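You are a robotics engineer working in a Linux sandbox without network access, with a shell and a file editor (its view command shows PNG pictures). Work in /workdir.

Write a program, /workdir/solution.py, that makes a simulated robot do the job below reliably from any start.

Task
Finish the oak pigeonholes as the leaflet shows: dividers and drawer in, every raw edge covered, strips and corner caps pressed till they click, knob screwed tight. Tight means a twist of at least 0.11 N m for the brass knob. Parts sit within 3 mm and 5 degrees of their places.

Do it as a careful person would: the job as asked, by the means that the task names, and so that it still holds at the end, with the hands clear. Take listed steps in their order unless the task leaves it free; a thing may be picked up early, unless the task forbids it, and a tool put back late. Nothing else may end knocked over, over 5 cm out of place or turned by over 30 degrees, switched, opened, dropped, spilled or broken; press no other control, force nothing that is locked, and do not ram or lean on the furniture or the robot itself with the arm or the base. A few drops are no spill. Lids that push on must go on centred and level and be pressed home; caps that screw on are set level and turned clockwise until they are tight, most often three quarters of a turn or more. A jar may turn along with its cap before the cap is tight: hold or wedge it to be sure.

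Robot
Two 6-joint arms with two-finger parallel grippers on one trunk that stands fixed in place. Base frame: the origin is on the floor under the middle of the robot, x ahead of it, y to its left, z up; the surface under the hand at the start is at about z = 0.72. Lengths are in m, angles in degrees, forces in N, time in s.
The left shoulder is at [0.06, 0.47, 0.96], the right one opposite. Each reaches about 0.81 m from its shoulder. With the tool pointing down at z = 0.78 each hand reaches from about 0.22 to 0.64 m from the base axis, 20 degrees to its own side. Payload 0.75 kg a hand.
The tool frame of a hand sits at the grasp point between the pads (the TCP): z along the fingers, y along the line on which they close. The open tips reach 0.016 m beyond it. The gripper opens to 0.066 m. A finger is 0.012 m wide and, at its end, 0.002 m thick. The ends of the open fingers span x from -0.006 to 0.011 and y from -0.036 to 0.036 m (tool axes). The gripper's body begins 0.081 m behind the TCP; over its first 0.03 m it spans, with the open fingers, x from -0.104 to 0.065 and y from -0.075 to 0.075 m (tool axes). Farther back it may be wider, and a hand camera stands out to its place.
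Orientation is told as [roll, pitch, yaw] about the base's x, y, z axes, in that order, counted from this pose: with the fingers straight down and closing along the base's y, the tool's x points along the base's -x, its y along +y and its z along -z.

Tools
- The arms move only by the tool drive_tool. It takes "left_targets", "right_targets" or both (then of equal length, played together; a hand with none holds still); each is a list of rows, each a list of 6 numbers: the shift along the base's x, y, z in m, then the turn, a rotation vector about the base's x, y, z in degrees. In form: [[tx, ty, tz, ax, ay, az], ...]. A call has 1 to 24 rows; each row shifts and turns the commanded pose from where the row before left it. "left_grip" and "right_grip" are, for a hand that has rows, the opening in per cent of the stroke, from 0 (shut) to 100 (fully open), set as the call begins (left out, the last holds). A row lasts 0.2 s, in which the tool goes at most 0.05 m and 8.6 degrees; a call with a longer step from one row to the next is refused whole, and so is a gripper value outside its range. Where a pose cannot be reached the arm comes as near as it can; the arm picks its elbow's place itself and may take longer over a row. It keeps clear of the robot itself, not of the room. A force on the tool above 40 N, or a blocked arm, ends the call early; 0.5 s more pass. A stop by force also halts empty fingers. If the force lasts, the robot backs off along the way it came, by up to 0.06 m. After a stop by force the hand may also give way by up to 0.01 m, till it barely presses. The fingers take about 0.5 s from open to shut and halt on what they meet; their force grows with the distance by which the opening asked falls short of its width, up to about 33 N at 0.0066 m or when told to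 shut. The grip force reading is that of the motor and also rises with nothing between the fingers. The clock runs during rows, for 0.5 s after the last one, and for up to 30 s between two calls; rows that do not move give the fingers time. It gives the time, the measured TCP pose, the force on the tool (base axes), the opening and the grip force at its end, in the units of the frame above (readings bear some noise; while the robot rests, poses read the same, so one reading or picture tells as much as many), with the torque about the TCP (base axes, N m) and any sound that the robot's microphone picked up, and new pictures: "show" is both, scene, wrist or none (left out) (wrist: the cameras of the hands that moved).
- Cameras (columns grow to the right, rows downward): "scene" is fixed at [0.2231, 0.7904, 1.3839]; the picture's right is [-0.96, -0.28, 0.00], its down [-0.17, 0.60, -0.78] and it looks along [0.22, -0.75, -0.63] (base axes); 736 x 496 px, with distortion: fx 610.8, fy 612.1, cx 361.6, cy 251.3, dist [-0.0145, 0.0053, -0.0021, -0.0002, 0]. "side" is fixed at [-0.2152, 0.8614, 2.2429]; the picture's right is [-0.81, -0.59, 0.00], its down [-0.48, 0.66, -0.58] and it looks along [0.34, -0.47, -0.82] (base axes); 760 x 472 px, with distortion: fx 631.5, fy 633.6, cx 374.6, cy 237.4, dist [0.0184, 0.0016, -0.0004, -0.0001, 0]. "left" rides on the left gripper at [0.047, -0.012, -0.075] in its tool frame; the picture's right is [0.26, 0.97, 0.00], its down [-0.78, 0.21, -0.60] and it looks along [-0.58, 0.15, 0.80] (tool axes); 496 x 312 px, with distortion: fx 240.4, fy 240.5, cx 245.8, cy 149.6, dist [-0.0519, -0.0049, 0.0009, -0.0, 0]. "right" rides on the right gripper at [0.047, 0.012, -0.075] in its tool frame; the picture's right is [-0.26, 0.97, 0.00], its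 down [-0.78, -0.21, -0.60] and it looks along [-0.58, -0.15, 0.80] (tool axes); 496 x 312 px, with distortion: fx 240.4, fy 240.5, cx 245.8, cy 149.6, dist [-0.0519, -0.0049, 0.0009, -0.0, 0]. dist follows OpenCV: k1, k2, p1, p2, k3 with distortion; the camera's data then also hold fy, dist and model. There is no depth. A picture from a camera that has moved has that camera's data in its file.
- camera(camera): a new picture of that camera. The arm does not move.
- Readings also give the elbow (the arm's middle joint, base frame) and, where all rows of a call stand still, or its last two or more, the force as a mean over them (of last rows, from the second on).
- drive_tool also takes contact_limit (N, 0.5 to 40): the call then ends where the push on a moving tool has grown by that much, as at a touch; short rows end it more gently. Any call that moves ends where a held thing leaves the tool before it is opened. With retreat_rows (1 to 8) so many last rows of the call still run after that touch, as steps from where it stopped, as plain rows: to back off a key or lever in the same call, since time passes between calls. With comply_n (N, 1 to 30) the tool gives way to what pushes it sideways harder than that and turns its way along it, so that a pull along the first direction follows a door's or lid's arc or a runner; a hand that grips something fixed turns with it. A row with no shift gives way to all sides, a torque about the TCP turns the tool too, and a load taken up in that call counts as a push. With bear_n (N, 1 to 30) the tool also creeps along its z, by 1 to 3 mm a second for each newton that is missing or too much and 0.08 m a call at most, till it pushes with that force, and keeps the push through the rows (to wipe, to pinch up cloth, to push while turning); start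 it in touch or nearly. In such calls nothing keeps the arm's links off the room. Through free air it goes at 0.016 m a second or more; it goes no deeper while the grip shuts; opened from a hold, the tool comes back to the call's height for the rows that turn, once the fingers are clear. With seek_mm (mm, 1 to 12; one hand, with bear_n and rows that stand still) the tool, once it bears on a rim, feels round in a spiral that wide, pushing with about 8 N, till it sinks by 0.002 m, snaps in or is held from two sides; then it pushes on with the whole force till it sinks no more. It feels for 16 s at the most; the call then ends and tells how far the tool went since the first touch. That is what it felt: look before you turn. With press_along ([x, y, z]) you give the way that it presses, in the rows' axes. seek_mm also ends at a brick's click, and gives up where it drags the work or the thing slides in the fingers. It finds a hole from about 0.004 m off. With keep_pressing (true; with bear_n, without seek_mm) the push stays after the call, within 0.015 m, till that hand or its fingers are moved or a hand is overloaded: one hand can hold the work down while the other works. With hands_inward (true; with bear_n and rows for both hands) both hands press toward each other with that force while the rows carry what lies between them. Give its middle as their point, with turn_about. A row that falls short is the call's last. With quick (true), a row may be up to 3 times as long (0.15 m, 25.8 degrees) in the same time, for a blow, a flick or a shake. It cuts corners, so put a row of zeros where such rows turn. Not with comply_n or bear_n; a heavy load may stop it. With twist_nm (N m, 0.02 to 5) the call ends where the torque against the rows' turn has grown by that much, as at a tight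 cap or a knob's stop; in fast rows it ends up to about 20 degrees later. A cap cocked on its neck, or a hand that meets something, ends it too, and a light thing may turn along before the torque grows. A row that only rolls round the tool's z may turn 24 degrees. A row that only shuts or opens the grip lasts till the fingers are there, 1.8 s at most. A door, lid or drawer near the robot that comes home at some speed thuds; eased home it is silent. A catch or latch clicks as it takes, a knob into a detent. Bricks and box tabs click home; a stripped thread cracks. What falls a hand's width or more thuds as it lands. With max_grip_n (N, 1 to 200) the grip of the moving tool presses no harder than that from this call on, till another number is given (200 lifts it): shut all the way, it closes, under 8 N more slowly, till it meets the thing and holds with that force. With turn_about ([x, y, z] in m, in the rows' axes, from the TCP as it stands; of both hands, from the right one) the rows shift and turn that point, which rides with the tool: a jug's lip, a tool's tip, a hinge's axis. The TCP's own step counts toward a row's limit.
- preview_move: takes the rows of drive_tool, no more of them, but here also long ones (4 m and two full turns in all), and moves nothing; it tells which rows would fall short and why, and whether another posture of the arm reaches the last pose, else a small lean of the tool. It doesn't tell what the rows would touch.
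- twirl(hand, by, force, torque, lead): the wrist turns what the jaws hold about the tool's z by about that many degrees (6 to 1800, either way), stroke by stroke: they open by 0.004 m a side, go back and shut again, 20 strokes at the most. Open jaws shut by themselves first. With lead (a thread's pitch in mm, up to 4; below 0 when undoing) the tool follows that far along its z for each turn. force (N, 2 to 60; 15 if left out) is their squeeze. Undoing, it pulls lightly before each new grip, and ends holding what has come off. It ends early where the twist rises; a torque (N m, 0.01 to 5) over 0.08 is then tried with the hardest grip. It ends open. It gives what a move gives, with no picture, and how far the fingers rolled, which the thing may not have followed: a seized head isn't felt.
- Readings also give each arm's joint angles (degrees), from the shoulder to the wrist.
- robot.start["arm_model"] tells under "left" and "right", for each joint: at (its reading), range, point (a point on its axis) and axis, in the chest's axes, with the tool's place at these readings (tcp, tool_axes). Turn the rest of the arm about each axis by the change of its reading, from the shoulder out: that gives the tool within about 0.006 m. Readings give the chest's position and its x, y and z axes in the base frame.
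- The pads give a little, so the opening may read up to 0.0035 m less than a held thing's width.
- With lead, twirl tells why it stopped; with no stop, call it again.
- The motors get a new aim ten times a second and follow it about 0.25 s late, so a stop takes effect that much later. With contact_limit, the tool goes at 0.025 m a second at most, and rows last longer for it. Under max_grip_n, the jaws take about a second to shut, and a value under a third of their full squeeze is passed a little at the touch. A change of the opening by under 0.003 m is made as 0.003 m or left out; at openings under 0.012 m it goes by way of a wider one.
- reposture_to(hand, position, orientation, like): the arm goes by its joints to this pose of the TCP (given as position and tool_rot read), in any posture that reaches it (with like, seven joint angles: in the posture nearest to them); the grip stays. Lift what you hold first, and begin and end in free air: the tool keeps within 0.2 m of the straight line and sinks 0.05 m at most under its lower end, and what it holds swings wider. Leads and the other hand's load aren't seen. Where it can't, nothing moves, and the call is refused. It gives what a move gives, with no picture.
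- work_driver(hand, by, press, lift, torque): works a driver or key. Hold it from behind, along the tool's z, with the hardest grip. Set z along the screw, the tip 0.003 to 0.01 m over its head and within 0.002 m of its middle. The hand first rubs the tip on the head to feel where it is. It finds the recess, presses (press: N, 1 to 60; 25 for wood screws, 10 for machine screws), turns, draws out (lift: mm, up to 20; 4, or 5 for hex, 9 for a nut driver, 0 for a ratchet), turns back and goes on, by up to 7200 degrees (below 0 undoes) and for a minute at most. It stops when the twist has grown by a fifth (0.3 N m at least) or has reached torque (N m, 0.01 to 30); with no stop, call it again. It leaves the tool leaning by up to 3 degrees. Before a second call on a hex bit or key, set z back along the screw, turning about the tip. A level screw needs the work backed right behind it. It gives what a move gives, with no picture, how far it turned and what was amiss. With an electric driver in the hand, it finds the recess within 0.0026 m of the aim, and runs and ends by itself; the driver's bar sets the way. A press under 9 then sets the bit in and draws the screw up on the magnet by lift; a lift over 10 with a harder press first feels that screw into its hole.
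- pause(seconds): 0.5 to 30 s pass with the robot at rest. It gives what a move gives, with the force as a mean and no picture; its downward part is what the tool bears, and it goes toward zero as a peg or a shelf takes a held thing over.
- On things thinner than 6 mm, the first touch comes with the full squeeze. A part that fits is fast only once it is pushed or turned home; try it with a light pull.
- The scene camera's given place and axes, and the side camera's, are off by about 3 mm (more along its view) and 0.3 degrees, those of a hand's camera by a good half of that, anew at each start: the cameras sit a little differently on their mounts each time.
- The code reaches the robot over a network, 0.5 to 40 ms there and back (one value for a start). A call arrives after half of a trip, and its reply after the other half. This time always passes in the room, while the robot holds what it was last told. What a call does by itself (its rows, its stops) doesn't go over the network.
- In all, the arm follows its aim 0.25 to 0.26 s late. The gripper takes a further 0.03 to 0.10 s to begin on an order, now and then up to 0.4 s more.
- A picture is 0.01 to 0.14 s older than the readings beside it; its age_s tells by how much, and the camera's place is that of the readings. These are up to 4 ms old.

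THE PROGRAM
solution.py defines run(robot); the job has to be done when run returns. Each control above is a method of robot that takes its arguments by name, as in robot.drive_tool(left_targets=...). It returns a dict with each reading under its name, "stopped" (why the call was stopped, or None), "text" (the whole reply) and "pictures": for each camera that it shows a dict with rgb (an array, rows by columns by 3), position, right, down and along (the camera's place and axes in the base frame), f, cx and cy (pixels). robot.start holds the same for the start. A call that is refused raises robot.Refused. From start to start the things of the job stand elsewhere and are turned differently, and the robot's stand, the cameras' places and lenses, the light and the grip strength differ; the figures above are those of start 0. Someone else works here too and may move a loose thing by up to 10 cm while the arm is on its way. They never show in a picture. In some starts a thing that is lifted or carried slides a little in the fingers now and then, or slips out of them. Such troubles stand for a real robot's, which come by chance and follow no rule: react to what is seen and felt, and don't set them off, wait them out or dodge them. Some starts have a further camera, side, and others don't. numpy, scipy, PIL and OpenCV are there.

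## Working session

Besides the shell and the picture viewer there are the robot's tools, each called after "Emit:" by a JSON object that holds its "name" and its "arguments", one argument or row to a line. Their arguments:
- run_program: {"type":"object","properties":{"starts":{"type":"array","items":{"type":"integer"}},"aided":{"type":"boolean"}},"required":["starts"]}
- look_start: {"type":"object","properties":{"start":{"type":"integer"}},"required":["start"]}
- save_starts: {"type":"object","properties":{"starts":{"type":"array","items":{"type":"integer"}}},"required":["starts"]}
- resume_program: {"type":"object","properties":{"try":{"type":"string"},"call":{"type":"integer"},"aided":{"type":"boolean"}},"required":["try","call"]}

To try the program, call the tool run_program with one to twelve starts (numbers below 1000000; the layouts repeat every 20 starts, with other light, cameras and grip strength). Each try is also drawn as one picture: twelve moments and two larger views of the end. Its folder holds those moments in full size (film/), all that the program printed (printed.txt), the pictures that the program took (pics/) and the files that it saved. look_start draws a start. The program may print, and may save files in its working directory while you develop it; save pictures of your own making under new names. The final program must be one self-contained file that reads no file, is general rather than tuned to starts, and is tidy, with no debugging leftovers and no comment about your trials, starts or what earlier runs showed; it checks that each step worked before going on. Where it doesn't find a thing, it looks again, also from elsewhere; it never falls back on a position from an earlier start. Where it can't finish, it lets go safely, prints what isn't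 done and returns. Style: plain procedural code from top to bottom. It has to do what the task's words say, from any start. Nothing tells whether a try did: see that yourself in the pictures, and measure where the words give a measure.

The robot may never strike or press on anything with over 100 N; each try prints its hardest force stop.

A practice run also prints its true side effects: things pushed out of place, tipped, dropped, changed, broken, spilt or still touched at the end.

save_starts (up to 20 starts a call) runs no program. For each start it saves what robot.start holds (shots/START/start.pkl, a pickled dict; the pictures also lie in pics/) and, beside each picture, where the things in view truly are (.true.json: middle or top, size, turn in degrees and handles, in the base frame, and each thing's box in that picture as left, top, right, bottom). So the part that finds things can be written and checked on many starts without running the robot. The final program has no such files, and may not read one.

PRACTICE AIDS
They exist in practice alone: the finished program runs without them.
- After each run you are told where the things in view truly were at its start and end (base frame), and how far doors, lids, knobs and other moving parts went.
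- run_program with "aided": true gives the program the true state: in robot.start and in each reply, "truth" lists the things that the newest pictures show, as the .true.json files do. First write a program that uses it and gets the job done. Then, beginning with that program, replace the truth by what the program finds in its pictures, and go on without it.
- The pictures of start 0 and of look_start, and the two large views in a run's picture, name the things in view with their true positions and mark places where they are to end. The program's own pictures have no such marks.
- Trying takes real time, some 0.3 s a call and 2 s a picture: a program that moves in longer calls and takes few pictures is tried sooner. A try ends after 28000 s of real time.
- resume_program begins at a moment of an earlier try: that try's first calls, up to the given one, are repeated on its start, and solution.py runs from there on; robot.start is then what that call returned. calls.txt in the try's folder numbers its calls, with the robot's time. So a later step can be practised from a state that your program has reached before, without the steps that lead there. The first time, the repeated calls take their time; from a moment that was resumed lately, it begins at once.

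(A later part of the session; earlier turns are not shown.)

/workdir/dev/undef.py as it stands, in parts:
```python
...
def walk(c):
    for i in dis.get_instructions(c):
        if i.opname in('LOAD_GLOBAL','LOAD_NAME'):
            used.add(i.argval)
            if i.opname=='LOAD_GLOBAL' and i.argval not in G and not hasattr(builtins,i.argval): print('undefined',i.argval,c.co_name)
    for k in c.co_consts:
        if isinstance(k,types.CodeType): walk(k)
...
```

```bash
cd /workdir; cat src/c_xfallen.py src/d_kin.py | grep -v "^\s*NOTE("; python3 - <<'EOF'
import ast
t=ast.parse(open('/workdir/solution.py').read())
for f in ast.walk(t):
    if isinstance(f,ast.FunctionDef):
        st={n.id for n in ast.walk(f) if isinstance(n,ast.Name) and isinstance(n.ctx,ast.Store)}|{a.arg for a in f.args.args}
        ld={n.id for n in ast.walk(f) if isinstance(n,ast.Name) and isinstance(n.ctx,ast.Load)}
        u=st-ld-{'_'}
        if u: print('unused in',f.name,u)
EOF
grep -n "open(\|pickle\|truth\|os\.\|time\." solution.py
```

```text
# ---------------------------------------------------------------- finding a part that has fallen

HUE_AXES = np.array([(0.33, 0.34, 0.33), (1.0, -1.6, 0.6), (0.0, 1.0, -1.0)]).T
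HUES = np.log(COLOURS + 6) @ HUE_AXES
HUE_SPREAD = (0.35, 0.035, 0.16)
LOOKS = {"veneer": (HUES[STRIP] - (0.2, 0, -0.03), (0.45, 0.04, 0.18)),
         "brass": (HUES[BRASS], (0.7, 0.16, 0.35))}
SHADING, FACETS, SINKING, TOPPLING = 0.35, 0.15, 0.1, 0.035
COMPASS = np.array([pose(yaw=yaw)[:3, 0] for yaw in range(0, 360, 15)])
HEAD = pose(z=-5)


def add_clues(view, camera, bodies, part):
    """Adds to a view how much more each pixel looks like the part than like the drawing (-1 to 1)."""
    look = "veneer" if part["kind"] == "strip" else "brass"
    rows, columns = np.mgrid[0.5:view["size"][1]:2, 0.5:view["size"][0]:2]
    maps = cast(bodies, camera, rays_of(view, np.c_[columns.ravel(), rows.ravel()]))
    depth, drawn = (cv2.resize(one.reshape(rows.shape).astype(np.float32), view["size"],
                               interpolation=cv2.INTER_NEAREST) for one in maps[:2])
    drawn, free = drawn.astype(int), view["robot"] == 0
    hue = np.log(cv2.GaussianBlur(view["rgb"], (0, 0), 0.8) + 6) @ HUE_AXES
    plain = free & np.isin(drawn, (BOARD, RAW))
    hue -= np.median((hue - HUES[drawn])[plain], 0)
    usual = HUES.copy()
    for paint in np.flatnonzero(np.bincount(drawn[free]) > 2500):
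        usual[paint] = np.median(hue[free & (drawn == paint)], 0)
    alien = np.sum(((hue - usual[drawn]) / HUE_SPREAD) ** 2, 2)
    unlike = np.sum(((hue - LOOKS[look][0]) / LOOKS[look][1]) ** 2, 2)
    same = np.isin(drawn, (*VENEERS, FRONT) if look == "veneer" else BRASSES) | (drawn == NOTHING)
    odds = np.tanh((np.where(same, np.minimum(unlike, 8), np.minimum(alien, 11) - 1) - unlike) / 6)
    return {**view, "camera": camera, "depth": depth, "odds": (odds * free).astype(np.float32), "light": hue[..., 0],
            "alike": free & (unlike < 8)}


def odds_at(views, points):
    """The summed odds of the views that can see each point."""
    total = 0
    for view in views:
        local = apply(inv(view["camera"]), points.reshape(-1, 3))
        pixels = project(view, local)
        seen = in_frame(view, pixels, 1) & (local[:, 2] > 15) & (local[:, 2] < sample(view["depth"], pixels) + 2)
        total = total + seen * sample(view["odds"], pixels)
    return total.reshape(points.shape[:-1])


def rough_pose(views, part, centre, reach):
    """The pose of the middle of a fallen part's head, with x along a strip, and the mean odds there."""
    grid = np.moveaxis(np.mgrid[-reach:reach:4, -reach:reach:4, -14:130:4], 0, -1) + (*centre[:2], 0)
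    odds = ndimage.uniform_filter(odds_at(views, grid), 3 if part["kind"] != "strip" else 1).ravel()
    grid, length = grid.reshape(-1, 3), part["size"][0]
    if part["kind"] != "strip":
        return pose(*grid[odds.argmax()]), odds.max()
    ends = np.random.default_rng(0).choice(grid[np.argsort(-odds)[:int(3 * length)]], (2, 2000))
    ways = ends[1] - ends[0] + (0.1, 0, 0)
    ways /= np.linalg.norm(ways, axis=1, keepdims=True)
    lines = ends[0][:, None] + ways[:, None] * np.arange(-length, length, 4)[:, None]
    odds = ndimage.uniform_filter1d(odds_at(views, lines), int(length / 4), axis=1, mode="constant")
    best, middle = np.unravel_index(odds.argmax(), odds.shape)
    x, y, z = ways[best]
    return pose(*lines[best, middle], np.degrees(np.arctan2(y, x)), -np.degrees(np.arcsin(z))), odds.max()


def patches(views, part, T, count):
    """Some rays of each view that pass near a part's rough pose, with their clues."""
    half = np.array([part["size"][0] / 2 + 16, 20, 20])
    found = []
    for view in views:
        pixels = np.random.default_rng(0).permutation(np.argwhere(view["robot"] == 0))
        rays = rays_of(view, pixels[:, ::-1].astype(float))
        local = inv(T) @ view["camera"]
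        near, far = slabs(local[:3, 3], 1 / (rays @ local[:3, :3].T + 1e-9), -half, half)
        hit = np.flatnonzero((near.max(1) < far.min(1)) & (near.max(1) > 0))
        rows, columns = pixels[hit[:count]].T
        found.append({"camera": view["camera"], "rays": rays[hit[:count]], "weight": max(len(hit) / count, 1),
                      **{key: view[key][rows, columns] for key in ("depth", "odds", "light", "alike")}})
    return found


def cover(clues, part, T):
    """The number of pixels that the part would cover at this pose, their odds and how they fit its faces."""
    blocks = [(lo, hi, np.arange(3), cuts, radius) for lo, hi, _, cuts, radius in part["shape"]["blocks"]]
    drums = [(top, r, h, (3, 2), rounded) for top, r, h, paints, rounded in part["shape"]["drums"]
             if GREY not in paints]
    sums = np.array([1.0, 0.0, 0.0])
    for clue in clues:
        depth, face, _ = cast({"part": ({"blocks": blocks, "drums": drums}, T)}, clue["camera"], clue["rays"])
        seen = depth < clue["depth"] + 1
        face, light = face[seen & clue["alike"]], clue["light"][seen & clue["alike"]]
        shading = 0.0
        if len(face) > 20:
            # Each face is evenly lit, and differently from the next.
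            shares, light = np.bincount(face) / len(face), light - light.mean()
            explained = np.sum((np.bincount(face, light) / len(face)) ** 2 / (shares + 1e-9)) / (light.var() + 0.01)
            shading = len(face) * (SHADING * explained - FACETS * (1 - shares @ shares))
        sums += clue["weight"] * np.array([seen.sum(), clue["odds"][seen].sum(), shading])
    return sums


def solid_map(bodies, part, T):
    """How deep each point of a 1 mm grid about a pose lies in a body (below 0: off it), and the grid's frame."""
    half = np.array([part["size"][0] // 2 + 24, 32, 32])
    frame, deepest = T @ pose(*-half), np.zeros((2 * half).astype(int))
    points = apply(frame, np.argwhere(deepest == 0))

    def inside(points, lo, hi):
        return np.minimum(points - lo, hi - points).min(1)

    for shape, place in bodies.values():
        local = apply(inv(place), points)
        least, most = local.min(0), local.max(0)
        for lo, hi, _, cuts, _ in shape["blocks"]:
            if np.all(lo < most) and np.all(hi > least):
                within = np.flatnonzero(inside(local, lo, hi) > 0)
                holes = [np.hypot(*(local[within] - top)[:, :2].T) - r for top, r, h, _, _ in shape["drums"] if not h]
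                depths = [inside(local[within], lo, hi)] + [-inside(local[within], p, q) for p, q, _ in cuts] + holes
                deepest.flat[within] = np.maximum(deepest.flat[within], np.min(depths, 0))
    return deepest - np.maximum(ndimage.distance_transform_edt(deepest == 0) - 1, 0), frame


def best_cover(clues, solids, part, T, area, stride, tries):
    """The pose near T at which the part covers most evidence, propped up on all sides and sunk into nothing."""
    turn = np.degrees(2 / part["size"][0])
    scale = stride * np.array([1, 1, 1, 7, turn, turn])
    shape = part["shape"]
    points = shape["points"] - 0.3 * shape["radii"][:, None] * shape["faces"].sum(1)
    points = points[shape["lottery"] < 300 / len(points)]

    def moved(step):
        return T @ HEAD @ from_step(step * scale) @ inv(HEAD)

    def loss(step):
        at = moved(step)
        sunk = ndimage.map_coordinates(solids[0], apply(inv(solids[1]) @ at, points).T, order=1, mode="nearest")
        beyond = COMPASS @ (apply(at, points) - (at @ HEAD)[:3, 3]).T > 0
        unpropped = np.where(beyond, -sunk, 99).min(1).max()
        unrest = SINKING * max(sunk.max() - 0.3, 0) + TOPPLING * max(unpropped - 0.3, 0)
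        return unrest - cover(clues, part, at)[1:].sum() / area

    best = optimize.minimize(loss, np.zeros(6), method="Nelder-Mead",
                             options={"initial_simplex": np.eye(7, 6) - 0.15, "maxfev": tries, "adaptive": True})
    return best.fun, moved(best.x)


def fallen_pose(views, bodies, part, rough, places):
    """The pose of a fallen part, however it lies; it may also sit in one of the given places."""
    if part["kind"] == "strip":
        lies = [pose(roll=roll) for roll in range(0, 360, 45)]
    else:
        lies = [pose(yaw=yaw, pitch=pitch) for pitch in (0, 55, 90, 180)
                for yaw in range(0, 360 if pitch % 180 else 90, 30)]
    fits = [(0, rough @ lie @ inv(HEAD)) for lie in lies]
    fits += [(0, place) for place in places if np.linalg.norm(place[:3, 3] - rough[:3, 3]) < 20]
    solids = solid_map(bodies, part, rough)
    for keep, rays, stride, tries in ((len(fits), 1000, 3.0, 110), (7, 2500, 2.0, 160), (3, 5000, 1.0, 200)):
        clues = patches(views, part, fits[0][1] @ HEAD, rays)
        area = cover(clues, part, fits[0][1])[0]
        fits = sorted((best_cover(clues, solids, part, T, area, stride, tries) for _, T in fits[:keep]),
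                      key=lambda fit: fit[0])
    return fits[0][1]


def evidence(views, part, T):
    """The mean odds over the part's outline at this pose, or None if it is out of sight."""
    area, odds, _ = cover(patches(views, part, T @ HEAD, 4000), part, T)
    return odds / area if area > 100 else None


# ---------------------------------------------------------------- the arms' joints

JOINTS = [0, 1, 3, 4, 5, 6]
SOFTNESS = np.array([1.0, 0.28, 0.27, 1.8, 1.05, 5.3])
SAG = np.array([0.0, 0.15, 0.12, 0.35, 0.35, 0.35])
FRICTION = np.array([0.28, 0.0, 0.38, 0.11, 0.12, 0.25])
LOAD_FRICTION = np.array([0.0, 0.62, 0.0, 0.0, 0.0, 0.0])
DOWN = np.diag([-1.0, 1.0, -1.0, 1.0])


def arm_geometry(start, hand):
    model = start["arm_model"][hand]
    chest = np.array(start["chest position"])
    tool = np.eye(4)
    tool[:3, :3] = Rotation.from_matrix(np.array(model["tool_axes"]).T).as_matrix()
    tool[:3, 3] = (model["tcp"] + chest) * 1000
    axes = np.array(model["axis"])[JOINTS]
    return {"at": np.array(model["at"])[JOINTS], "range": np.array(model["range"])[JOINTS], "tool": tool,
            "points": (np.array(model["point"])[JOINTS] + chest) * 1000,
            "axes": axes / np.linalg.norm(axes, axis=1, keepdims=True)}


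def forward(geometry, joints):
    """The tool's pose, its motion (mm, degrees; base axes) per degree of each joint, and the joints' places."""
    turns = Rotation.from_rotvec(geometry["axes"] * np.radians(joints - geometry["at"])[:, None]).as_matrix()
    T, axes, points = np.eye(4), [], []
    for turn, axis, point in zip(turns, geometry["axes"], geometry["points"]):
        axes.append(T[:3, :3] @ axis)
        points.append(apply(T, point))
        link = np.eye(4)
        link[:3, :3], link[:3, 3] = turn, point - turn @ point
        T = T @ link
    T, axes, points = T @ geometry["tool"], np.array(axes), np.array(points)
    return T, np.r_[np.radians(np.cross(axes, T[:3, 3] - points)).T, axes.T], points


def gap(target, T):
    """The shift and turn, in the parent's axes, from the pose T to the target."""
    turn = Rotation.from_matrix(target[:3, :3] @ T[:3, :3].T).as_rotvec()
    return np.r_[target[:3, 3] - T[:3, 3], np.degrees(turn)]


def inverse(geometry, target, joints):
    """Joint angles for a pose, and by how much they miss it."""
    joints = np.array(joints, float)
    for _ in range(60):
        T, J, _ = forward(geometry, joints)
        miss = gap(target, T)
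        if np.abs(miss).max() < 1e-3:
            break
        step = np.linalg.solve(J.T @ J + 1e-4 * np.eye(6), J.T @ miss)
        joints += step / max(1.0, np.abs(step).max() / 12)
        joints[2] = max(joints[2], 14.0)
    return joints, np.abs(miss).max()


def read_tool(reply, hand):
    return pose(*np.array(reply[hand + "_position"]) * 1000, *reply[hand + "_tool_rot"][::-1]) @ DOWN


def droop(geometry, joints):
    """By how many degrees the arm's own weight holds each joint behind its aim."""
    T, J, points = forward(geometry, joints)
    torque = np.zeros(6)
    for carriers, mass, centre in ((2, 0.8, (points[1] + points[2]) / 2), (4, 0.7, (points[2] + points[4]) / 2),
                                   (6, 1.0, apply(T, (-20, 10, -120)))):
        lever = np.cross(centre - points[:carriers], (0, 0, 9.81e-3 * mass))
        torque[:carriers] += np.sum(lever * J[3:, :carriers].T, 1)
    return SAG * torque


def aim_for(geometry, joints, slack, load=0.0):
    """The command under which the joints come to these angles, moving in the directions of the slack."""
    sag = droop(geometry, joints)
    return forward(geometry, joints + sag + (FRICTION + LOAD_FRICTION * np.abs(sag)) * slack + load)[0]
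```

```bash
cd /workdir; cp solution.py old/final_v2.py; md5sum solution.py; cp -r src old/src_ctx17
```

```text
b6a6e0ccb36639160871e6914cfb0e84  solution.py
```

Emit:
{"name": "run_program", "arguments": {
  "starts": [126,127,128,129,130,131,132,133,134,135,136,137]
}}

```text
start 126: the program ran to its end; ended at 1490 s after 837 calls; force stops 0; side effects: none; picture: runs/048_start126/film.png
truly, at the start (base frame, m): upright divider middle [0.503, 0.375, 0.768], turned -90.0 degrees; upright divider middle [0.503, 0.325, 0.768], turned -90.0 degrees; short divider middle [0.558, 0.275, 0.768], turned 0.0 degrees; short divider middle [0.448, 0.275, 0.768], turned 0.0 degrees; short divider middle [0.558, 0.225, 0.768], turned 0.0 degrees; little drawer middle [0.443, 0.21, 0.784], turned 0.0 degrees; corner cap middle [0.338, 0.375, 0.739], turned -90.0 degrees; corner cap middle [0.338, 0.333, 0.739], turned -90.0 degrees; corner cap middle [0.338, 0.291, 0.739], turned -90.0 degrees; corner cap middle [0.338, 0.249, 0.739], turned -90.0 degrees; long edge strip middle [0.448, -0.22, 0.747], turned 0.0 degrees; medium edge strip middle [0.398, -0.298, 0.747], turned -90.0 degrees; medium edge strip middle [0.398, -0.376, 0.747], turned -90.0 degrees; long edge strip middle [0.448, -0.259, 0.747], turned 0.0 degrees; medium edge strip middle [0.398, -0.337, 0.747], turned -90.0 degrees; medium edge strip middle [0.398, -0.415, 0.747], turned -90.0 degrees
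truly, at the end (base frame, m): upright divider middle [0.453, 0.034, 0.786], turned -90.0 degrees; upright divider middle [0.452, -0.062, 0.786], turned 90.0 degrees; short divider middle [0.421, -0.014, 0.786], turned -90.0 degrees; short divider middle [0.484, 0.081, 0.786], turned -90.0 degrees; short divider middle [0.484, -0.109, 0.786], turned -90.0 degrees; little drawer middle [0.387, -0.014, 0.79], turned -92.0 degrees; corner cap middle [0.554, -0.157, 0.829], turned 89.0 degrees; corner cap middle [0.35, -0.156, 0.829], turned -91.0 degrees; corner cap middle [0.554, 0.128, 0.829], turned -91.0 degrees; corner cap middle [0.35, 0.129, 0.829], turned -180.0 degrees; long edge strip middle [0.35, -0.014, 0.829], turned 90.0 degrees; medium edge strip middle [0.452, 0.129, 0.829], turned -90.0 degrees; medium edge strip middle [0.452, -0.062, 0.829], turned -90.0 degrees; long edge strip middle [0.554, -0.014, 0.829], turned 90.0 degrees; medium edge strip middle [0.453, 0.034, 0.829], turned -90.0 degrees; medium edge strip middle [0.452, -0.156, 0.829], turned -90.0 degrees
All parts are in: 13 strips and caps have clicked, and the knob took 0.46 N m.

start 127: the program ran to its end; ended at 1415 s after 800 calls; force stops 0; side effects: none; picture: runs/048_start127/film.png
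truly, at the start (base frame, m): upright divider middle [0.503, 0.375, 0.768], turned -90.0 degrees; upright divider middle [0.503, 0.325, 0.768], turned -90.0 degrees; short divider middle [0.558, 0.275, 0.768], turned 0.0 degrees; short divider middle [0.448, 0.275, 0.768], turned 0.0 degrees; short divider middle [0.558, 0.225, 0.768], turned 0.0 degrees; little drawer middle [0.443, 0.21, 0.784], turned 0.0 degrees; corner cap middle [0.338, 0.375, 0.739], turned -90.0 degrees; corner cap middle [0.338, 0.333, 0.739], turned -90.0 degrees; corner cap middle [0.338, 0.291, 0.739], turned -90.0 degrees; corner cap middle [0.338, 0.249, 0.739], turned -90.0 degrees; long edge strip middle [0.448, -0.22, 0.747], turned 0.0 degrees; medium edge strip middle [0.398, -0.298, 0.747], turned -90.0 degrees; medium edge strip middle [0.398, -0.376, 0.747], turned -90.0 degrees; long edge strip middle [0.448, -0.259, 0.747], turned 0.0 degrees; medium edge strip middle [0.398, -0.337, 0.747], turned -90.0 degrees; medium edge strip middle [0.398, -0.415, 0.747], turned -90.0 degrees
truly, at the end (base frame, m): upright divider middle [0.453, 0.033, 0.786], turned -90.0 degrees; upright divider middle [0.453, -0.063, 0.786], turned 90.0 degrees; short divider middle [0.421, -0.014, 0.786], turned -90.0 degrees; short divider middle [0.484, 0.08, 0.786], turned -90.0 degrees; short divider middle [0.484, -0.11, 0.786], turned -90.0 degrees; little drawer middle [0.387, -0.014, 0.79], turned -92.0 degrees; corner cap middle [0.554, -0.157, 0.829], turned 90.0 degrees; corner cap middle [0.35, -0.157, 0.829], turned -91.0 degrees; corner cap middle [0.554, 0.128, 0.829], turned -90.0 degrees; corner cap middle [0.35, 0.128, 0.829], turned 180.0 degrees; long edge strip middle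 [0.35, -0.015, 0.829], turned 90.0 degrees; medium edge strip middle [0.452, 0.128, 0.829], turned -90.0 degrees; medium edge strip middle [0.453, -0.063, 0.829], turned -90.0 degrees; long edge strip middle [0.554, -0.015, 0.829], turned 90.0 degrees; medium edge strip middle [0.453, 0.033, 0.829], turned -90.0 degrees; medium edge strip middle [0.452, -0.157, 0.829], turned -90.0 degrees
All parts are in: 13 strips and caps have clicked, and the knob took 0.29 N m.

start 128: the program ran to its end; ended at 1404 s after 791 calls; force stops 0; side effects: none; picture: runs/048_start128/film.png
truly, at the start (base frame, m): upright divider middle [0.503, 0.375, 0.768], turned -90.0 degrees; upright divider middle [0.503, 0.325, 0.768], turned -90.0 degrees; short divider middle [0.558, 0.275, 0.768], turned 0.0 degrees; short divider middle [0.448, 0.275, 0.768], turned 0.0 degrees; short divider middle [0.558, 0.225, 0.768], turned 0.0 degrees; little drawer middle [0.443, 0.21, 0.784], turned 0.0 degrees; corner cap middle [0.338, 0.375, 0.739], turned -90.0 degrees; corner cap middle [0.338, 0.333, 0.739], turned -90.0 degrees; corner cap middle [0.338, 0.291, 0.739], turned -90.0 degrees; corner cap middle [0.338, 0.249, 0.739], turned -90.0 degrees; long edge strip middle [0.448, -0.22, 0.747], turned 0.0 degrees; medium edge strip middle [0.398, -0.298, 0.747], turned -90.0 degrees; medium edge strip middle [0.398, -0.376, 0.747], turned -90.0 degrees; long edge strip middle [0.448, -0.259, 0.747], turned 0.0 degrees; medium edge strip middle [0.398, -0.337, 0.747], turned -90.0 degrees; medium edge strip middle [0.398, -0.415, 0.747], turned -90.0 degrees
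truly, at the end (base frame, m): upright divider middle [0.454, 0.033, 0.786], turned -90.0 degrees; upright divider middle [0.454, -0.063, 0.786], turned 90.0 degrees; short divider middle [0.422, -0.014, 0.786], turned -90.0 degrees; short divider middle [0.485, 0.081, 0.786], turned -90.0 degrees; short divider middle [0.485, -0.11, 0.786], turned -90.0 degrees; little drawer middle [0.388, -0.014, 0.79], turned -92.0 degrees; corner cap middle [0.555, -0.157, 0.829], turned 90.0 degrees; corner cap middle [0.351, -0.157, 0.829], turned -90.0 degrees; corner cap middle [0.556, 0.128, 0.829], turned -91.0 degrees; corner cap middle [0.352, 0.128, 0.829], turned 180.0 degrees; long edge strip middle [0.351, -0.014, 0.829], turned 90.0 degrees; medium edge strip middle [0.454, 0.128, 0.829], turned -90.0 degrees; medium edge strip middle [0.454, -0.063, 0.829], turned -90.0 degrees; long edge strip middle [0.555, -0.015, 0.829], turned 90.0 degrees; medium edge strip middle [0.454, 0.033, 0.829], turned -90.0 degrees; medium edge strip middle [0.453, -0.157, 0.829], turned -90.0 degrees
All parts are in: 13 strips and caps have clicked, and the knob took 0.34 N m.

start 129: the program ran to its end; ended at 1433 s after 793 calls; force stops 0; side effects: none; picture: runs/048_start129/film.png
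truly, at the start (base frame, m): upright divider middle [0.503, 0.375, 0.768], turned -90.0 degrees; upright divider middle [0.503, 0.325, 0.768], turned -90.0 degrees; short divider middle [0.558, 0.275, 0.768], turned 0.0 degrees; short divider middle [0.448, 0.275, 0.768], turned 0.0 degrees; short divider middle [0.558, 0.225, 0.768], turned 0.0 degrees; little drawer middle [0.443, 0.21, 0.784], turned 0.0 degrees; corner cap middle [0.338, 0.375, 0.739], turned -90.0 degrees; corner cap middle [0.338, 0.333, 0.739], turned -90.0 degrees; corner cap middle [0.338, 0.291, 0.739], turned -90.0 degrees; corner cap middle [0.338, 0.249, 0.739], turned -90.0 degrees; long edge strip middle [0.448, -0.22, 0.747], turned 0.0 degrees; medium edge strip middle [0.398, -0.298, 0.747], turned -90.0 degrees; medium edge strip middle [0.398, -0.376, 0.747], turned -90.0 degrees; long edge strip middle [0.448, -0.259, 0.747], turned 0.0 degrees; medium edge strip middle [0.398, -0.337, 0.747], turned -90.0 degrees; medium edge strip middle [0.398, -0.415, 0.747], turned -90.0 degrees
truly, at the end (base frame, m): upright divider middle [0.453, 0.034, 0.786], turned -90.0 degrees; upright divider middle [0.453, -0.062, 0.786], turned 90.0 degrees; short divider middle [0.421, -0.014, 0.786], turned -90.0 degrees; short divider middle [0.484, 0.081, 0.786], turned -90.0 degrees; short divider middle [0.484, -0.109, 0.786], turned -90.0 degrees; little drawer middle [0.387, -0.014, 0.79], turned -92.0 degrees; corner cap middle [0.554, -0.157, 0.83], turned 90.0 degrees; corner cap middle [0.35, -0.157, 0.829], turned -90.0 degrees; corner cap middle [0.554, 0.128, 0.829], turned -90.0 degrees; corner cap middle [0.35, 0.128, 0.829], turned -180.0 degrees; long edge strip middle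 [0.35, -0.014, 0.829], turned 90.0 degrees; medium edge strip middle [0.452, 0.128, 0.829], turned -90.0 degrees; medium edge strip middle [0.453, -0.062, 0.829], turned -90.0 degrees; long edge strip middle [0.554, -0.014, 0.829], turned 90.0 degrees; medium edge strip middle [0.453, 0.034, 0.829], turned -90.0 degrees; medium edge strip middle [0.452, -0.157, 0.829], turned -90.0 degrees
All parts are in: 13 strips and caps have clicked, and the knob took 0.48 N m.

start 130: the program ran to its end; ended at 1441 s after 817 calls; force stops 0; side effects: none; picture: runs/048_start130/film.png
truly, at the start (base frame, m): upright divider middle [0.503, 0.375, 0.768], turned -90.0 degrees; upright divider middle [0.503, 0.325, 0.768], turned -90.0 degrees; short divider middle [0.558, 0.275, 0.768], turned 0.0 degrees; short divider middle [0.448, 0.275, 0.768], turned 0.0 degrees; short divider middle [0.558, 0.225, 0.768], turned 0.0 degrees; little drawer middle [0.443, 0.21, 0.784], turned 0.0 degrees; corner cap middle [0.338, 0.375, 0.739], turned -90.0 degrees; corner cap middle [0.338, 0.333, 0.739], turned -90.0 degrees; corner cap middle [0.338, 0.291, 0.739], turned -90.0 degrees; corner cap middle [0.338, 0.249, 0.739], turned -90.0 degrees; long edge strip middle [0.448, -0.22, 0.747], turned 0.0 degrees; medium edge strip middle [0.398, -0.298, 0.747], turned -90.0 degrees; medium edge strip middle [0.398, -0.376, 0.747], turned -90.0 degrees; long edge strip middle [0.448, -0.259, 0.747], turned 0.0 degrees; medium edge strip middle [0.398, -0.337, 0.747], turned -90.0 degrees; medium edge strip middle [0.398, -0.415, 0.747], turned -90.0 degrees
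truly, at the end (base frame, m): upright divider middle [0.453, 0.034, 0.786], turned -90.0 degrees; upright divider middle [0.453, -0.062, 0.786], turned 90.0 degrees; short divider middle [0.422, -0.014, 0.786], turned -90.0 degrees; short divider middle [0.485, 0.081, 0.786], turned -90.0 degrees; short divider middle [0.485, -0.109, 0.786], turned -90.0 degrees; little drawer middle [0.387, -0.014, 0.79], turned -92.0 degrees; corner cap middle [0.555, -0.157, 0.829], turned 90.0 degrees; corner cap middle [0.351, -0.157, 0.829], turned -90.0 degrees; corner cap middle [0.555, 0.128, 0.829], turned -90.0 degrees; corner cap middle [0.351, 0.128, 0.829], turned 180.0 degrees; long edge strip middle [0.351, -0.014, 0.829], turned 90.0 degrees; medium edge strip middle [0.453, 0.128, 0.829], turned -90.0 degrees; medium edge strip middle [0.453, -0.062, 0.829], turned -90.0 degrees; long edge strip middle [0.555, -0.014, 0.829], turned 90.0 degrees; medium edge strip middle [0.453, 0.034, 0.829], turned -90.0 degrees; medium edge strip middle [0.453, -0.157, 0.829], turned -90.0 degrees
All parts are in: 13 strips and caps have clicked, and the knob took 0.27 N m.

start 131: the program ran to its end; ended at 1392 s after 795 calls; force stops 0; side effects: none; picture: runs/048_start131/film.png
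truly, at the start (base frame, m): upright divider middle [0.503, 0.375, 0.768], turned -90.0 degrees; upright divider middle [0.503, 0.325, 0.768], turned -90.0 degrees; short divider middle [0.558, 0.275, 0.768], turned 0.0 degrees; short divider middle [0.448, 0.275, 0.768], turned 0.0 degrees; short divider middle [0.558, 0.225, 0.768], turned 0.0 degrees; little drawer middle [0.443, 0.21, 0.784], turned 0.0 degrees; corner cap middle [0.338, 0.375, 0.739], turned -90.0 degrees; corner cap middle [0.338, 0.333, 0.739], turned -90.0 degrees; corner cap middle [0.338, 0.291, 0.739], turned -90.0 degrees; corner cap middle [0.338, 0.249, 0.739], turned -90.0 degrees; long edge strip middle [0.448, -0.22, 0.747], turned 0.0 degrees; medium edge strip middle [0.398, -0.298, 0.747], turned -90.0 degrees; medium edge strip middle [0.398, -0.376, 0.747], turned -90.0 degrees; long edge strip middle [0.448, -0.259, 0.747], turned 0.0 degrees; medium edge strip middle [0.398, -0.337, 0.747], turned -90.0 degrees; medium edge strip middle [0.398, -0.415, 0.747], turned -90.0 degrees
truly, at the end (base frame, m): upright divider middle [0.453, 0.033, 0.786], turned -90.0 degrees; upright divider middle [0.453, -0.063, 0.786], turned 90.0 degrees; short divider middle [0.421, -0.015, 0.786], turned -90.0 degrees; short divider middle [0.484, 0.08, 0.786], turned -90.0 degrees; short divider middle [0.485, -0.11, 0.786], turned -90.0 degrees; little drawer middle [0.387, -0.015, 0.79], turned -91.0 degrees; corner cap middle [0.555, -0.158, 0.829], turned 89.0 degrees; corner cap middle [0.351, -0.158, 0.829], turned -90.0 degrees; corner cap middle [0.555, 0.127, 0.829], turned -90.0 degrees; corner cap middle [0.351, 0.127, 0.829], turned -179.0 degrees; long edge strip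 middle [0.351, -0.016, 0.829], turned 90.0 degrees; medium edge strip middle [0.453, 0.127, 0.829], turned -90.0 degrees; medium edge strip middle [0.453, -0.063, 0.829], turned -90.0 degrees; long edge strip middle [0.555, -0.015, 0.829], turned 90.0 degrees; medium edge strip middle [0.453, 0.033, 0.829], turned -90.0 degrees; medium edge strip middle [0.453, -0.158, 0.829], turned -90.0 degrees
All parts are in: 13 strips and caps have clicked, and the knob took 0.29 N m.

start 132: the program ran to its end; ended at 2160 s after 880 calls; force stops 0; side effects: none; picture: runs/048_start132/film.png
truly, at the start (base frame, m): upright divider middle [0.503, 0.375, 0.768], turned -90.0 degrees; upright divider middle [0.503, 0.325, 0.768], turned -90.0 degrees; short divider middle [0.558, 0.275, 0.768], turned 0.0 degrees; short divider middle [0.448, 0.275, 0.768], turned 0.0 degrees; short divider middle [0.558, 0.225, 0.768], turned 0.0 degrees; little drawer middle [0.443, 0.21, 0.784], turned 0.0 degrees; corner cap middle [0.338, 0.375, 0.739], turned -90.0 degrees; corner cap middle [0.338, 0.333, 0.739], turned -90.0 degrees; corner cap middle [0.338, 0.291, 0.739], turned -90.0 degrees; corner cap middle [0.338, 0.249, 0.739], turned -90.0 degrees; long edge strip middle [0.448, -0.22, 0.747], turned 0.0 degrees; medium edge strip middle [0.398, -0.298, 0.747], turned -90.0 degrees; medium edge strip middle [0.398, -0.376, 0.747], turned -90.0 degrees; long edge strip middle [0.448, -0.259, 0.747], turned 0.0 degrees; medium edge strip middle [0.398, -0.337, 0.747], turned -90.0 degrees; medium edge strip middle [0.398, -0.415, 0.747], turned -90.0 degrees
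truly, at the end (base frame, m): upright divider middle [0.454, 0.032, 0.786], turned -90.0 degrees; upright divider middle [0.453, -0.064, 0.786], turned 90.0 degrees; short divider middle [0.421, -0.016, 0.786], turned -91.0 degrees; short divider middle [0.486, 0.079, 0.786], turned -90.0 degrees; short divider middle [0.485, -0.111, 0.786], turned -90.0 degrees; little drawer middle [0.443, 0.21, 0.784], turned 0.0 degrees; corner cap middle [0.555, -0.159, 0.829], turned 89.0 degrees; corner cap middle [0.351, -0.158, 0.829], turned -90.0 degrees; corner cap middle [0.556, 0.126, 0.829], turned -90.0 degrees; corner cap middle [0.352, 0.127, 0.829], turned 180.0 degrees; long edge strip middle [0.352, -0.015, 0.829], turned 90.0 degrees; medium edge strip middle [0.451, 0.126, 0.834], turned -90.0 degrees; medium edge strip middle [0.398, -0.376, 0.747], turned -90.0 degrees; long edge strip middle [0.556, -0.016, 0.829], turned 90.0 degrees; medium edge strip middle [0.398, -0.337, 0.747], turned -90.0 degrees; medium edge strip middle [0.453, -0.158, 0.829], turned -90.0 degrees
Looking for the left wall strip afresh, as the left wall strip doesn't go down when pressed.
Stopped: the left wall strip doesn't get home. Not done: left wall strip, right upright strip, left upright strip, right divider strip, left divider strip, middle divider strip, drawer, knob, tightening the knob.

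start 133: the program ran to its end; ended at 1387 s after 772 calls; force stops 0; side effects: none; picture: runs/048_start133/film.png
truly, at the start (base frame, m): upright divider middle [0.503, 0.375, 0.768], turned -90.0 degrees; upright divider middle [0.503, 0.325, 0.768], turned -90.0 degrees; short divider middle [0.558, 0.275, 0.768], turned 0.0 degrees; short divider middle [0.448, 0.275, 0.768], turned 0.0 degrees; short divider middle [0.558, 0.225, 0.768], turned 0.0 degrees; little drawer middle [0.443, 0.21, 0.784], turned 0.0 degrees; corner cap middle [0.338, 0.375, 0.739], turned -90.0 degrees; corner cap middle [0.338, 0.333, 0.739], turned -90.0 degrees; corner cap middle [0.338, 0.291, 0.739], turned -90.0 degrees; corner cap middle [0.338, 0.249, 0.739], turned -90.0 degrees; long edge strip middle [0.448, -0.22, 0.747], turned 0.0 degrees; medium edge strip middle [0.398, -0.298, 0.747], turned -90.0 degrees; medium edge strip middle [0.398, -0.376, 0.747], turned -90.0 degrees; long edge strip middle [0.448, -0.259, 0.747], turned 0.0 degrees; medium edge strip middle [0.398, -0.337, 0.747], turned -90.0 degrees; medium edge strip middle [0.398, -0.415, 0.747], turned -90.0 degrees
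truly, at the end (base frame, m): upright divider middle [0.454, 0.032, 0.786], turned -90.0 degrees; upright divider middle [0.454, -0.063, 0.786], turned 90.0 degrees; short divider middle [0.422, -0.015, 0.786], turned -90.0 degrees; short divider middle [0.485, 0.08, 0.786], turned -90.0 degrees; short divider middle [0.485, -0.11, 0.786], turned -90.0 degrees; little drawer middle [0.388, -0.016, 0.79], turned -91.0 degrees; corner cap middle [0.555, -0.158, 0.829], turned 90.0 degrees; corner cap middle [0.351, -0.158, 0.829], turned -90.0 degrees; corner cap middle [0.555, 0.127, 0.829], turned -89.0 degrees; corner cap middle [0.351, 0.127, 0.829], turned -180.0 degrees; long edge strip middle [0.351, -0.016, 0.829], turned 90.0 degrees; medium edge strip middle [0.453, 0.127, 0.829], turned -90.0 degrees; medium edge strip middle [0.454, -0.063, 0.829], turned -90.0 degrees; long edge strip middle [0.555, -0.015, 0.829], turned 90.0 degrees; medium edge strip middle [0.454, 0.032, 0.829], turned -90.0 degrees; medium edge strip middle [0.453, -0.158, 0.829], turned -90.0 degrees
All parts are in: 13 strips and caps have clicked, and the knob took 0.26 N m.

start 134: the program ran to its end; ended at 1432 s after 789 calls; force stops 0; side effects: none; picture: runs/048_start134/film.png
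truly, at the start (base frame, m): upright divider middle [0.503, 0.375, 0.768], turned -90.0 degrees; upright divider middle [0.503, 0.325, 0.768], turned -90.0 degrees; short divider middle [0.558, 0.275, 0.768], turned 0.0 degrees; short divider middle [0.448, 0.275, 0.768], turned 0.0 degrees; short divider middle [0.558, 0.225, 0.768], turned 0.0 degrees; little drawer middle [0.443, 0.21, 0.784], turned 0.0 degrees; corner cap middle [0.338, 0.375, 0.739], turned -90.0 degrees; corner cap middle [0.338, 0.333, 0.739], turned -90.0 degrees; corner cap middle [0.338, 0.291, 0.739], turned -90.0 degrees; corner cap middle [0.338, 0.249, 0.739], turned -90.0 degrees; long edge strip middle [0.448, -0.22, 0.747], turned 0.0 degrees; medium edge strip middle [0.398, -0.298, 0.747], turned -90.0 degrees; medium edge strip middle [0.398, -0.376, 0.747], turned -90.0 degrees; long edge strip middle [0.448, -0.259, 0.747], turned 0.0 degrees; medium edge strip middle [0.398, -0.337, 0.747], turned -90.0 degrees; medium edge strip middle [0.398, -0.415, 0.747], turned -90.0 degrees
truly, at the end (base frame, m): upright divider middle [0.453, 0.033, 0.786], turned -90.0 degrees; upright divider middle [0.453, -0.063, 0.786], turned 90.0 degrees; short divider middle [0.422, -0.015, 0.786], turned -90.0 degrees; short divider middle [0.484, 0.08, 0.786], turned -90.0 degrees; short divider middle [0.485, -0.11, 0.786], turned -90.0 degrees; little drawer middle [0.387, -0.015, 0.79], turned -92.0 degrees; corner cap middle [0.555, -0.158, 0.829], turned 90.0 degrees; corner cap middle [0.351, -0.158, 0.829], turned -90.0 degrees; corner cap middle [0.555, 0.127, 0.829], turned -90.0 degrees; corner cap middle [0.351, 0.127, 0.829], turned -180.0 degrees; long edge strip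 middle [0.351, -0.016, 0.829], turned 90.0 degrees; medium edge strip middle [0.453, 0.127, 0.829], turned -90.0 degrees; medium edge strip middle [0.453, -0.063, 0.829], turned -90.0 degrees; long edge strip middle [0.555, -0.015, 0.829], turned 90.0 degrees; medium edge strip middle [0.453, 0.033, 0.829], turned -90.0 degrees; medium edge strip middle [0.453, -0.158, 0.829], turned -90.0 degrees
All parts are in: 13 strips and caps have clicked, and the knob took 0.26 N m.

start 135: the program ran to its end; ended at 1383 s after 773 calls; force stops 0; side effects: none; picture: runs/048_start135/film.png
truly, at the start (base frame, m): upright divider middle [0.503, 0.375, 0.768], turned -90.0 degrees; upright divider middle [0.503, 0.325, 0.768], turned -90.0 degrees; short divider middle [0.558, 0.275, 0.768], turned 0.0 degrees; short divider middle [0.448, 0.275, 0.768], turned 0.0 degrees; short divider middle [0.558, 0.225, 0.768], turned 0.0 degrees; little drawer middle [0.443, 0.21, 0.784], turned 0.0 degrees; corner cap middle [0.338, 0.375, 0.739], turned -90.0 degrees; corner cap middle [0.338, 0.333, 0.739], turned -90.0 degrees; corner cap middle [0.338, 0.291, 0.739], turned -90.0 degrees; corner cap middle [0.338, 0.249, 0.739], turned -90.0 degrees; long edge strip middle [0.448, -0.22, 0.747], turned 0.0 degrees; medium edge strip middle [0.398, -0.298, 0.747], turned -90.0 degrees; medium edge strip middle [0.398, -0.376, 0.747], turned -90.0 degrees; long edge strip middle [0.448, -0.259, 0.747], turned 0.0 degrees; medium edge strip middle [0.398, -0.337, 0.747], turned -90.0 degrees; medium edge strip middle [0.398, -0.415, 0.747], turned -90.0 degrees
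truly, at the end (base frame, m): upright divider middle [0.453, 0.032, 0.786], turned -90.0 degrees; upright divider middle [0.453, -0.064, 0.786], turned 90.0 degrees; short divider middle [0.421, -0.015, 0.786], turned -90.0 degrees; short divider middle [0.484, 0.079, 0.786], turned -90.0 degrees; short divider middle [0.484, -0.111, 0.786], turned -90.0 degrees; little drawer middle [0.387, -0.015, 0.79], turned -92.0 degrees; corner cap middle [0.554, -0.158, 0.829], turned 90.0 degrees; corner cap middle [0.35, -0.158, 0.829], turned -91.0 degrees; corner cap middle [0.554, 0.127, 0.829], turned -90.0 degrees; corner cap middle [0.35, 0.127, 0.829], turned 180.0 degrees; long edge strip middle [0.35, -0.016, 0.829], turned 90.0 degrees; medium edge strip middle [0.452, 0.127, 0.829], turned -90.0 degrees; medium edge strip middle [0.453, -0.064, 0.829], turned -90.0 degrees; long edge strip middle [0.554, -0.016, 0.829], turned 90.0 degrees; medium edge strip middle [0.453, 0.032, 0.829], turned -90.0 degrees; medium edge strip middle [0.452, -0.158, 0.829], turned -90.0 degrees
All parts are in: 13 strips and caps have clicked, and the knob took 0.26 N m.

start 136: the program ran to its end; ended at 1475 s after 827 calls; force stops 0; side effects: none; picture: runs/048_start136/film.png
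truly, at the start (base frame, m): upright divider middle [0.503, 0.375, 0.768], turned -90.0 degrees; upright divider middle [0.503, 0.325, 0.768], turned -90.0 degrees; short divider middle [0.558, 0.275, 0.768], turned 0.0 degrees; short divider middle [0.448, 0.275, 0.768], turned 0.0 degrees; short divider middle [0.558, 0.225, 0.768], turned 0.0 degrees; little drawer middle [0.443, 0.21, 0.784], turned 0.0 degrees; corner cap middle [0.338, 0.375, 0.739], turned -90.0 degrees; corner cap middle [0.338, 0.333, 0.739], turned -90.0 degrees; corner cap middle [0.338, 0.291, 0.739], turned -90.0 degrees; corner cap middle [0.338, 0.249, 0.739], turned -90.0 degrees; long edge strip middle [0.448, -0.22, 0.747], turned 0.0 degrees; medium edge strip middle [0.398, -0.298, 0.747], turned -90.0 degrees; medium edge strip middle [0.398, -0.376, 0.747], turned -90.0 degrees; long edge strip middle [0.448, -0.259, 0.747], turned 0.0 degrees; medium edge strip middle [0.398, -0.337, 0.747], turned -90.0 degrees; medium edge strip middle [0.398, -0.415, 0.747], turned -90.0 degrees
truly, at the end (base frame, m): upright divider middle [0.453, 0.034, 0.786], turned -90.0 degrees; upright divider middle [0.452, -0.062, 0.786], turned 90.0 degrees; short divider middle [0.421, -0.015, 0.786], turned -90.0 degrees; short divider middle [0.484, 0.081, 0.786], turned -90.0 degrees; short divider middle [0.484, -0.11, 0.786], turned -90.0 degrees; little drawer middle [0.387, -0.014, 0.79], turned -92.0 degrees; corner cap middle [0.555, -0.157, 0.829], turned 90.0 degrees; corner cap middle [0.351, -0.157, 0.829], turned -90.0 degrees; corner cap middle [0.554, 0.128, 0.829], turned 1.0 degrees; corner cap middle [0.35, 0.128, 0.829], turned -180.0 degrees; long edge strip middle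 [0.35, -0.015, 0.829], turned 90.0 degrees; medium edge strip middle [0.452, 0.128, 0.829], turned -90.0 degrees; medium edge strip middle [0.452, -0.062, 0.829], turned -90.0 degrees; long edge strip middle [0.554, -0.014, 0.829], turned 90.0 degrees; medium edge strip middle [0.453, 0.034, 0.829], turned -90.0 degrees; medium edge strip middle [0.453, -0.157, 0.829], turned -90.0 degrees
All parts are in: 13 strips and caps have clicked, and the knob took 0.30 N m.

start 137: the program ran to its end; ended at 1673 s after 890 calls; force stops 0; side effects: none; picture: runs/048_start137/film.png
truly, at the start (base frame, m): upright divider middle [0.503, 0.375, 0.768], turned -90.0 degrees; upright divider middle [0.503, 0.325, 0.768], turned -90.0 degrees; short divider middle [0.558, 0.275, 0.768], turned 0.0 degrees; short divider middle [0.448, 0.275, 0.768], turned 0.0 degrees; short divider middle [0.558, 0.225, 0.768], turned 0.0 degrees; little drawer middle [0.443, 0.21, 0.784], turned 0.0 degrees; corner cap middle [0.338, 0.375, 0.739], turned -90.0 degrees; corner cap middle [0.338, 0.333, 0.739], turned -90.0 degrees; corner cap middle [0.338, 0.291, 0.739], turned -90.0 degrees; corner cap middle [0.338, 0.249, 0.739], turned -90.0 degrees; long edge strip middle [0.448, -0.22, 0.747], turned 0.0 degrees; medium edge strip middle [0.398, -0.298, 0.747], turned -90.0 degrees; medium edge strip middle [0.398, -0.376, 0.747], turned -90.0 degrees; long edge strip middle [0.448, -0.259, 0.747], turned 0.0 degrees; medium edge strip middle [0.398, -0.337, 0.747], turned -90.0 degrees; medium edge strip middle [0.398, -0.415, 0.747], turned -90.0 degrees
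truly, at the end (base frame, m): upright divider middle [0.453, 0.034, 0.786], turned -90.0 degrees; upright divider middle [0.453, -0.062, 0.786], turned 90.0 degrees; short divider middle [0.421, -0.014, 0.786], turned -90.0 degrees; short divider middle [0.485, 0.081, 0.786], turned -90.0 degrees; short divider middle [0.484, -0.109, 0.786], turned -90.0 degrees; little drawer middle [0.387, -0.014, 0.79], turned -92.0 degrees; corner cap middle [0.554, -0.157, 0.829], turned 90.0 degrees; corner cap middle [0.35, -0.157, 0.829], turned -91.0 degrees; corner cap middle [0.555, 0.128, 0.829], turned -90.0 degrees; corner cap middle [0.351, 0.128, 0.829], turned 180.0 degrees; long edge strip middle [0.35, -0.014, 0.829], turned 90.0 degrees; medium edge strip middle [0.453, 0.129, 0.829], turned -90.0 degrees; medium edge strip middle [0.453, -0.062, 0.829], turned -90.0 degrees; long edge strip middle [0.554, -0.014, 0.829], turned -90.0 degrees; medium edge strip middle [0.453, 0.034, 0.829], turned -90.0 degrees; medium edge strip middle [0.452, -0.157, 0.829], turned -90.0 degrees
Looking for the far strip afresh, as the far strip slipped out of the right hand.
All parts are in: 13 strips and caps have clicked, and the knob took 0.34 N m.
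```

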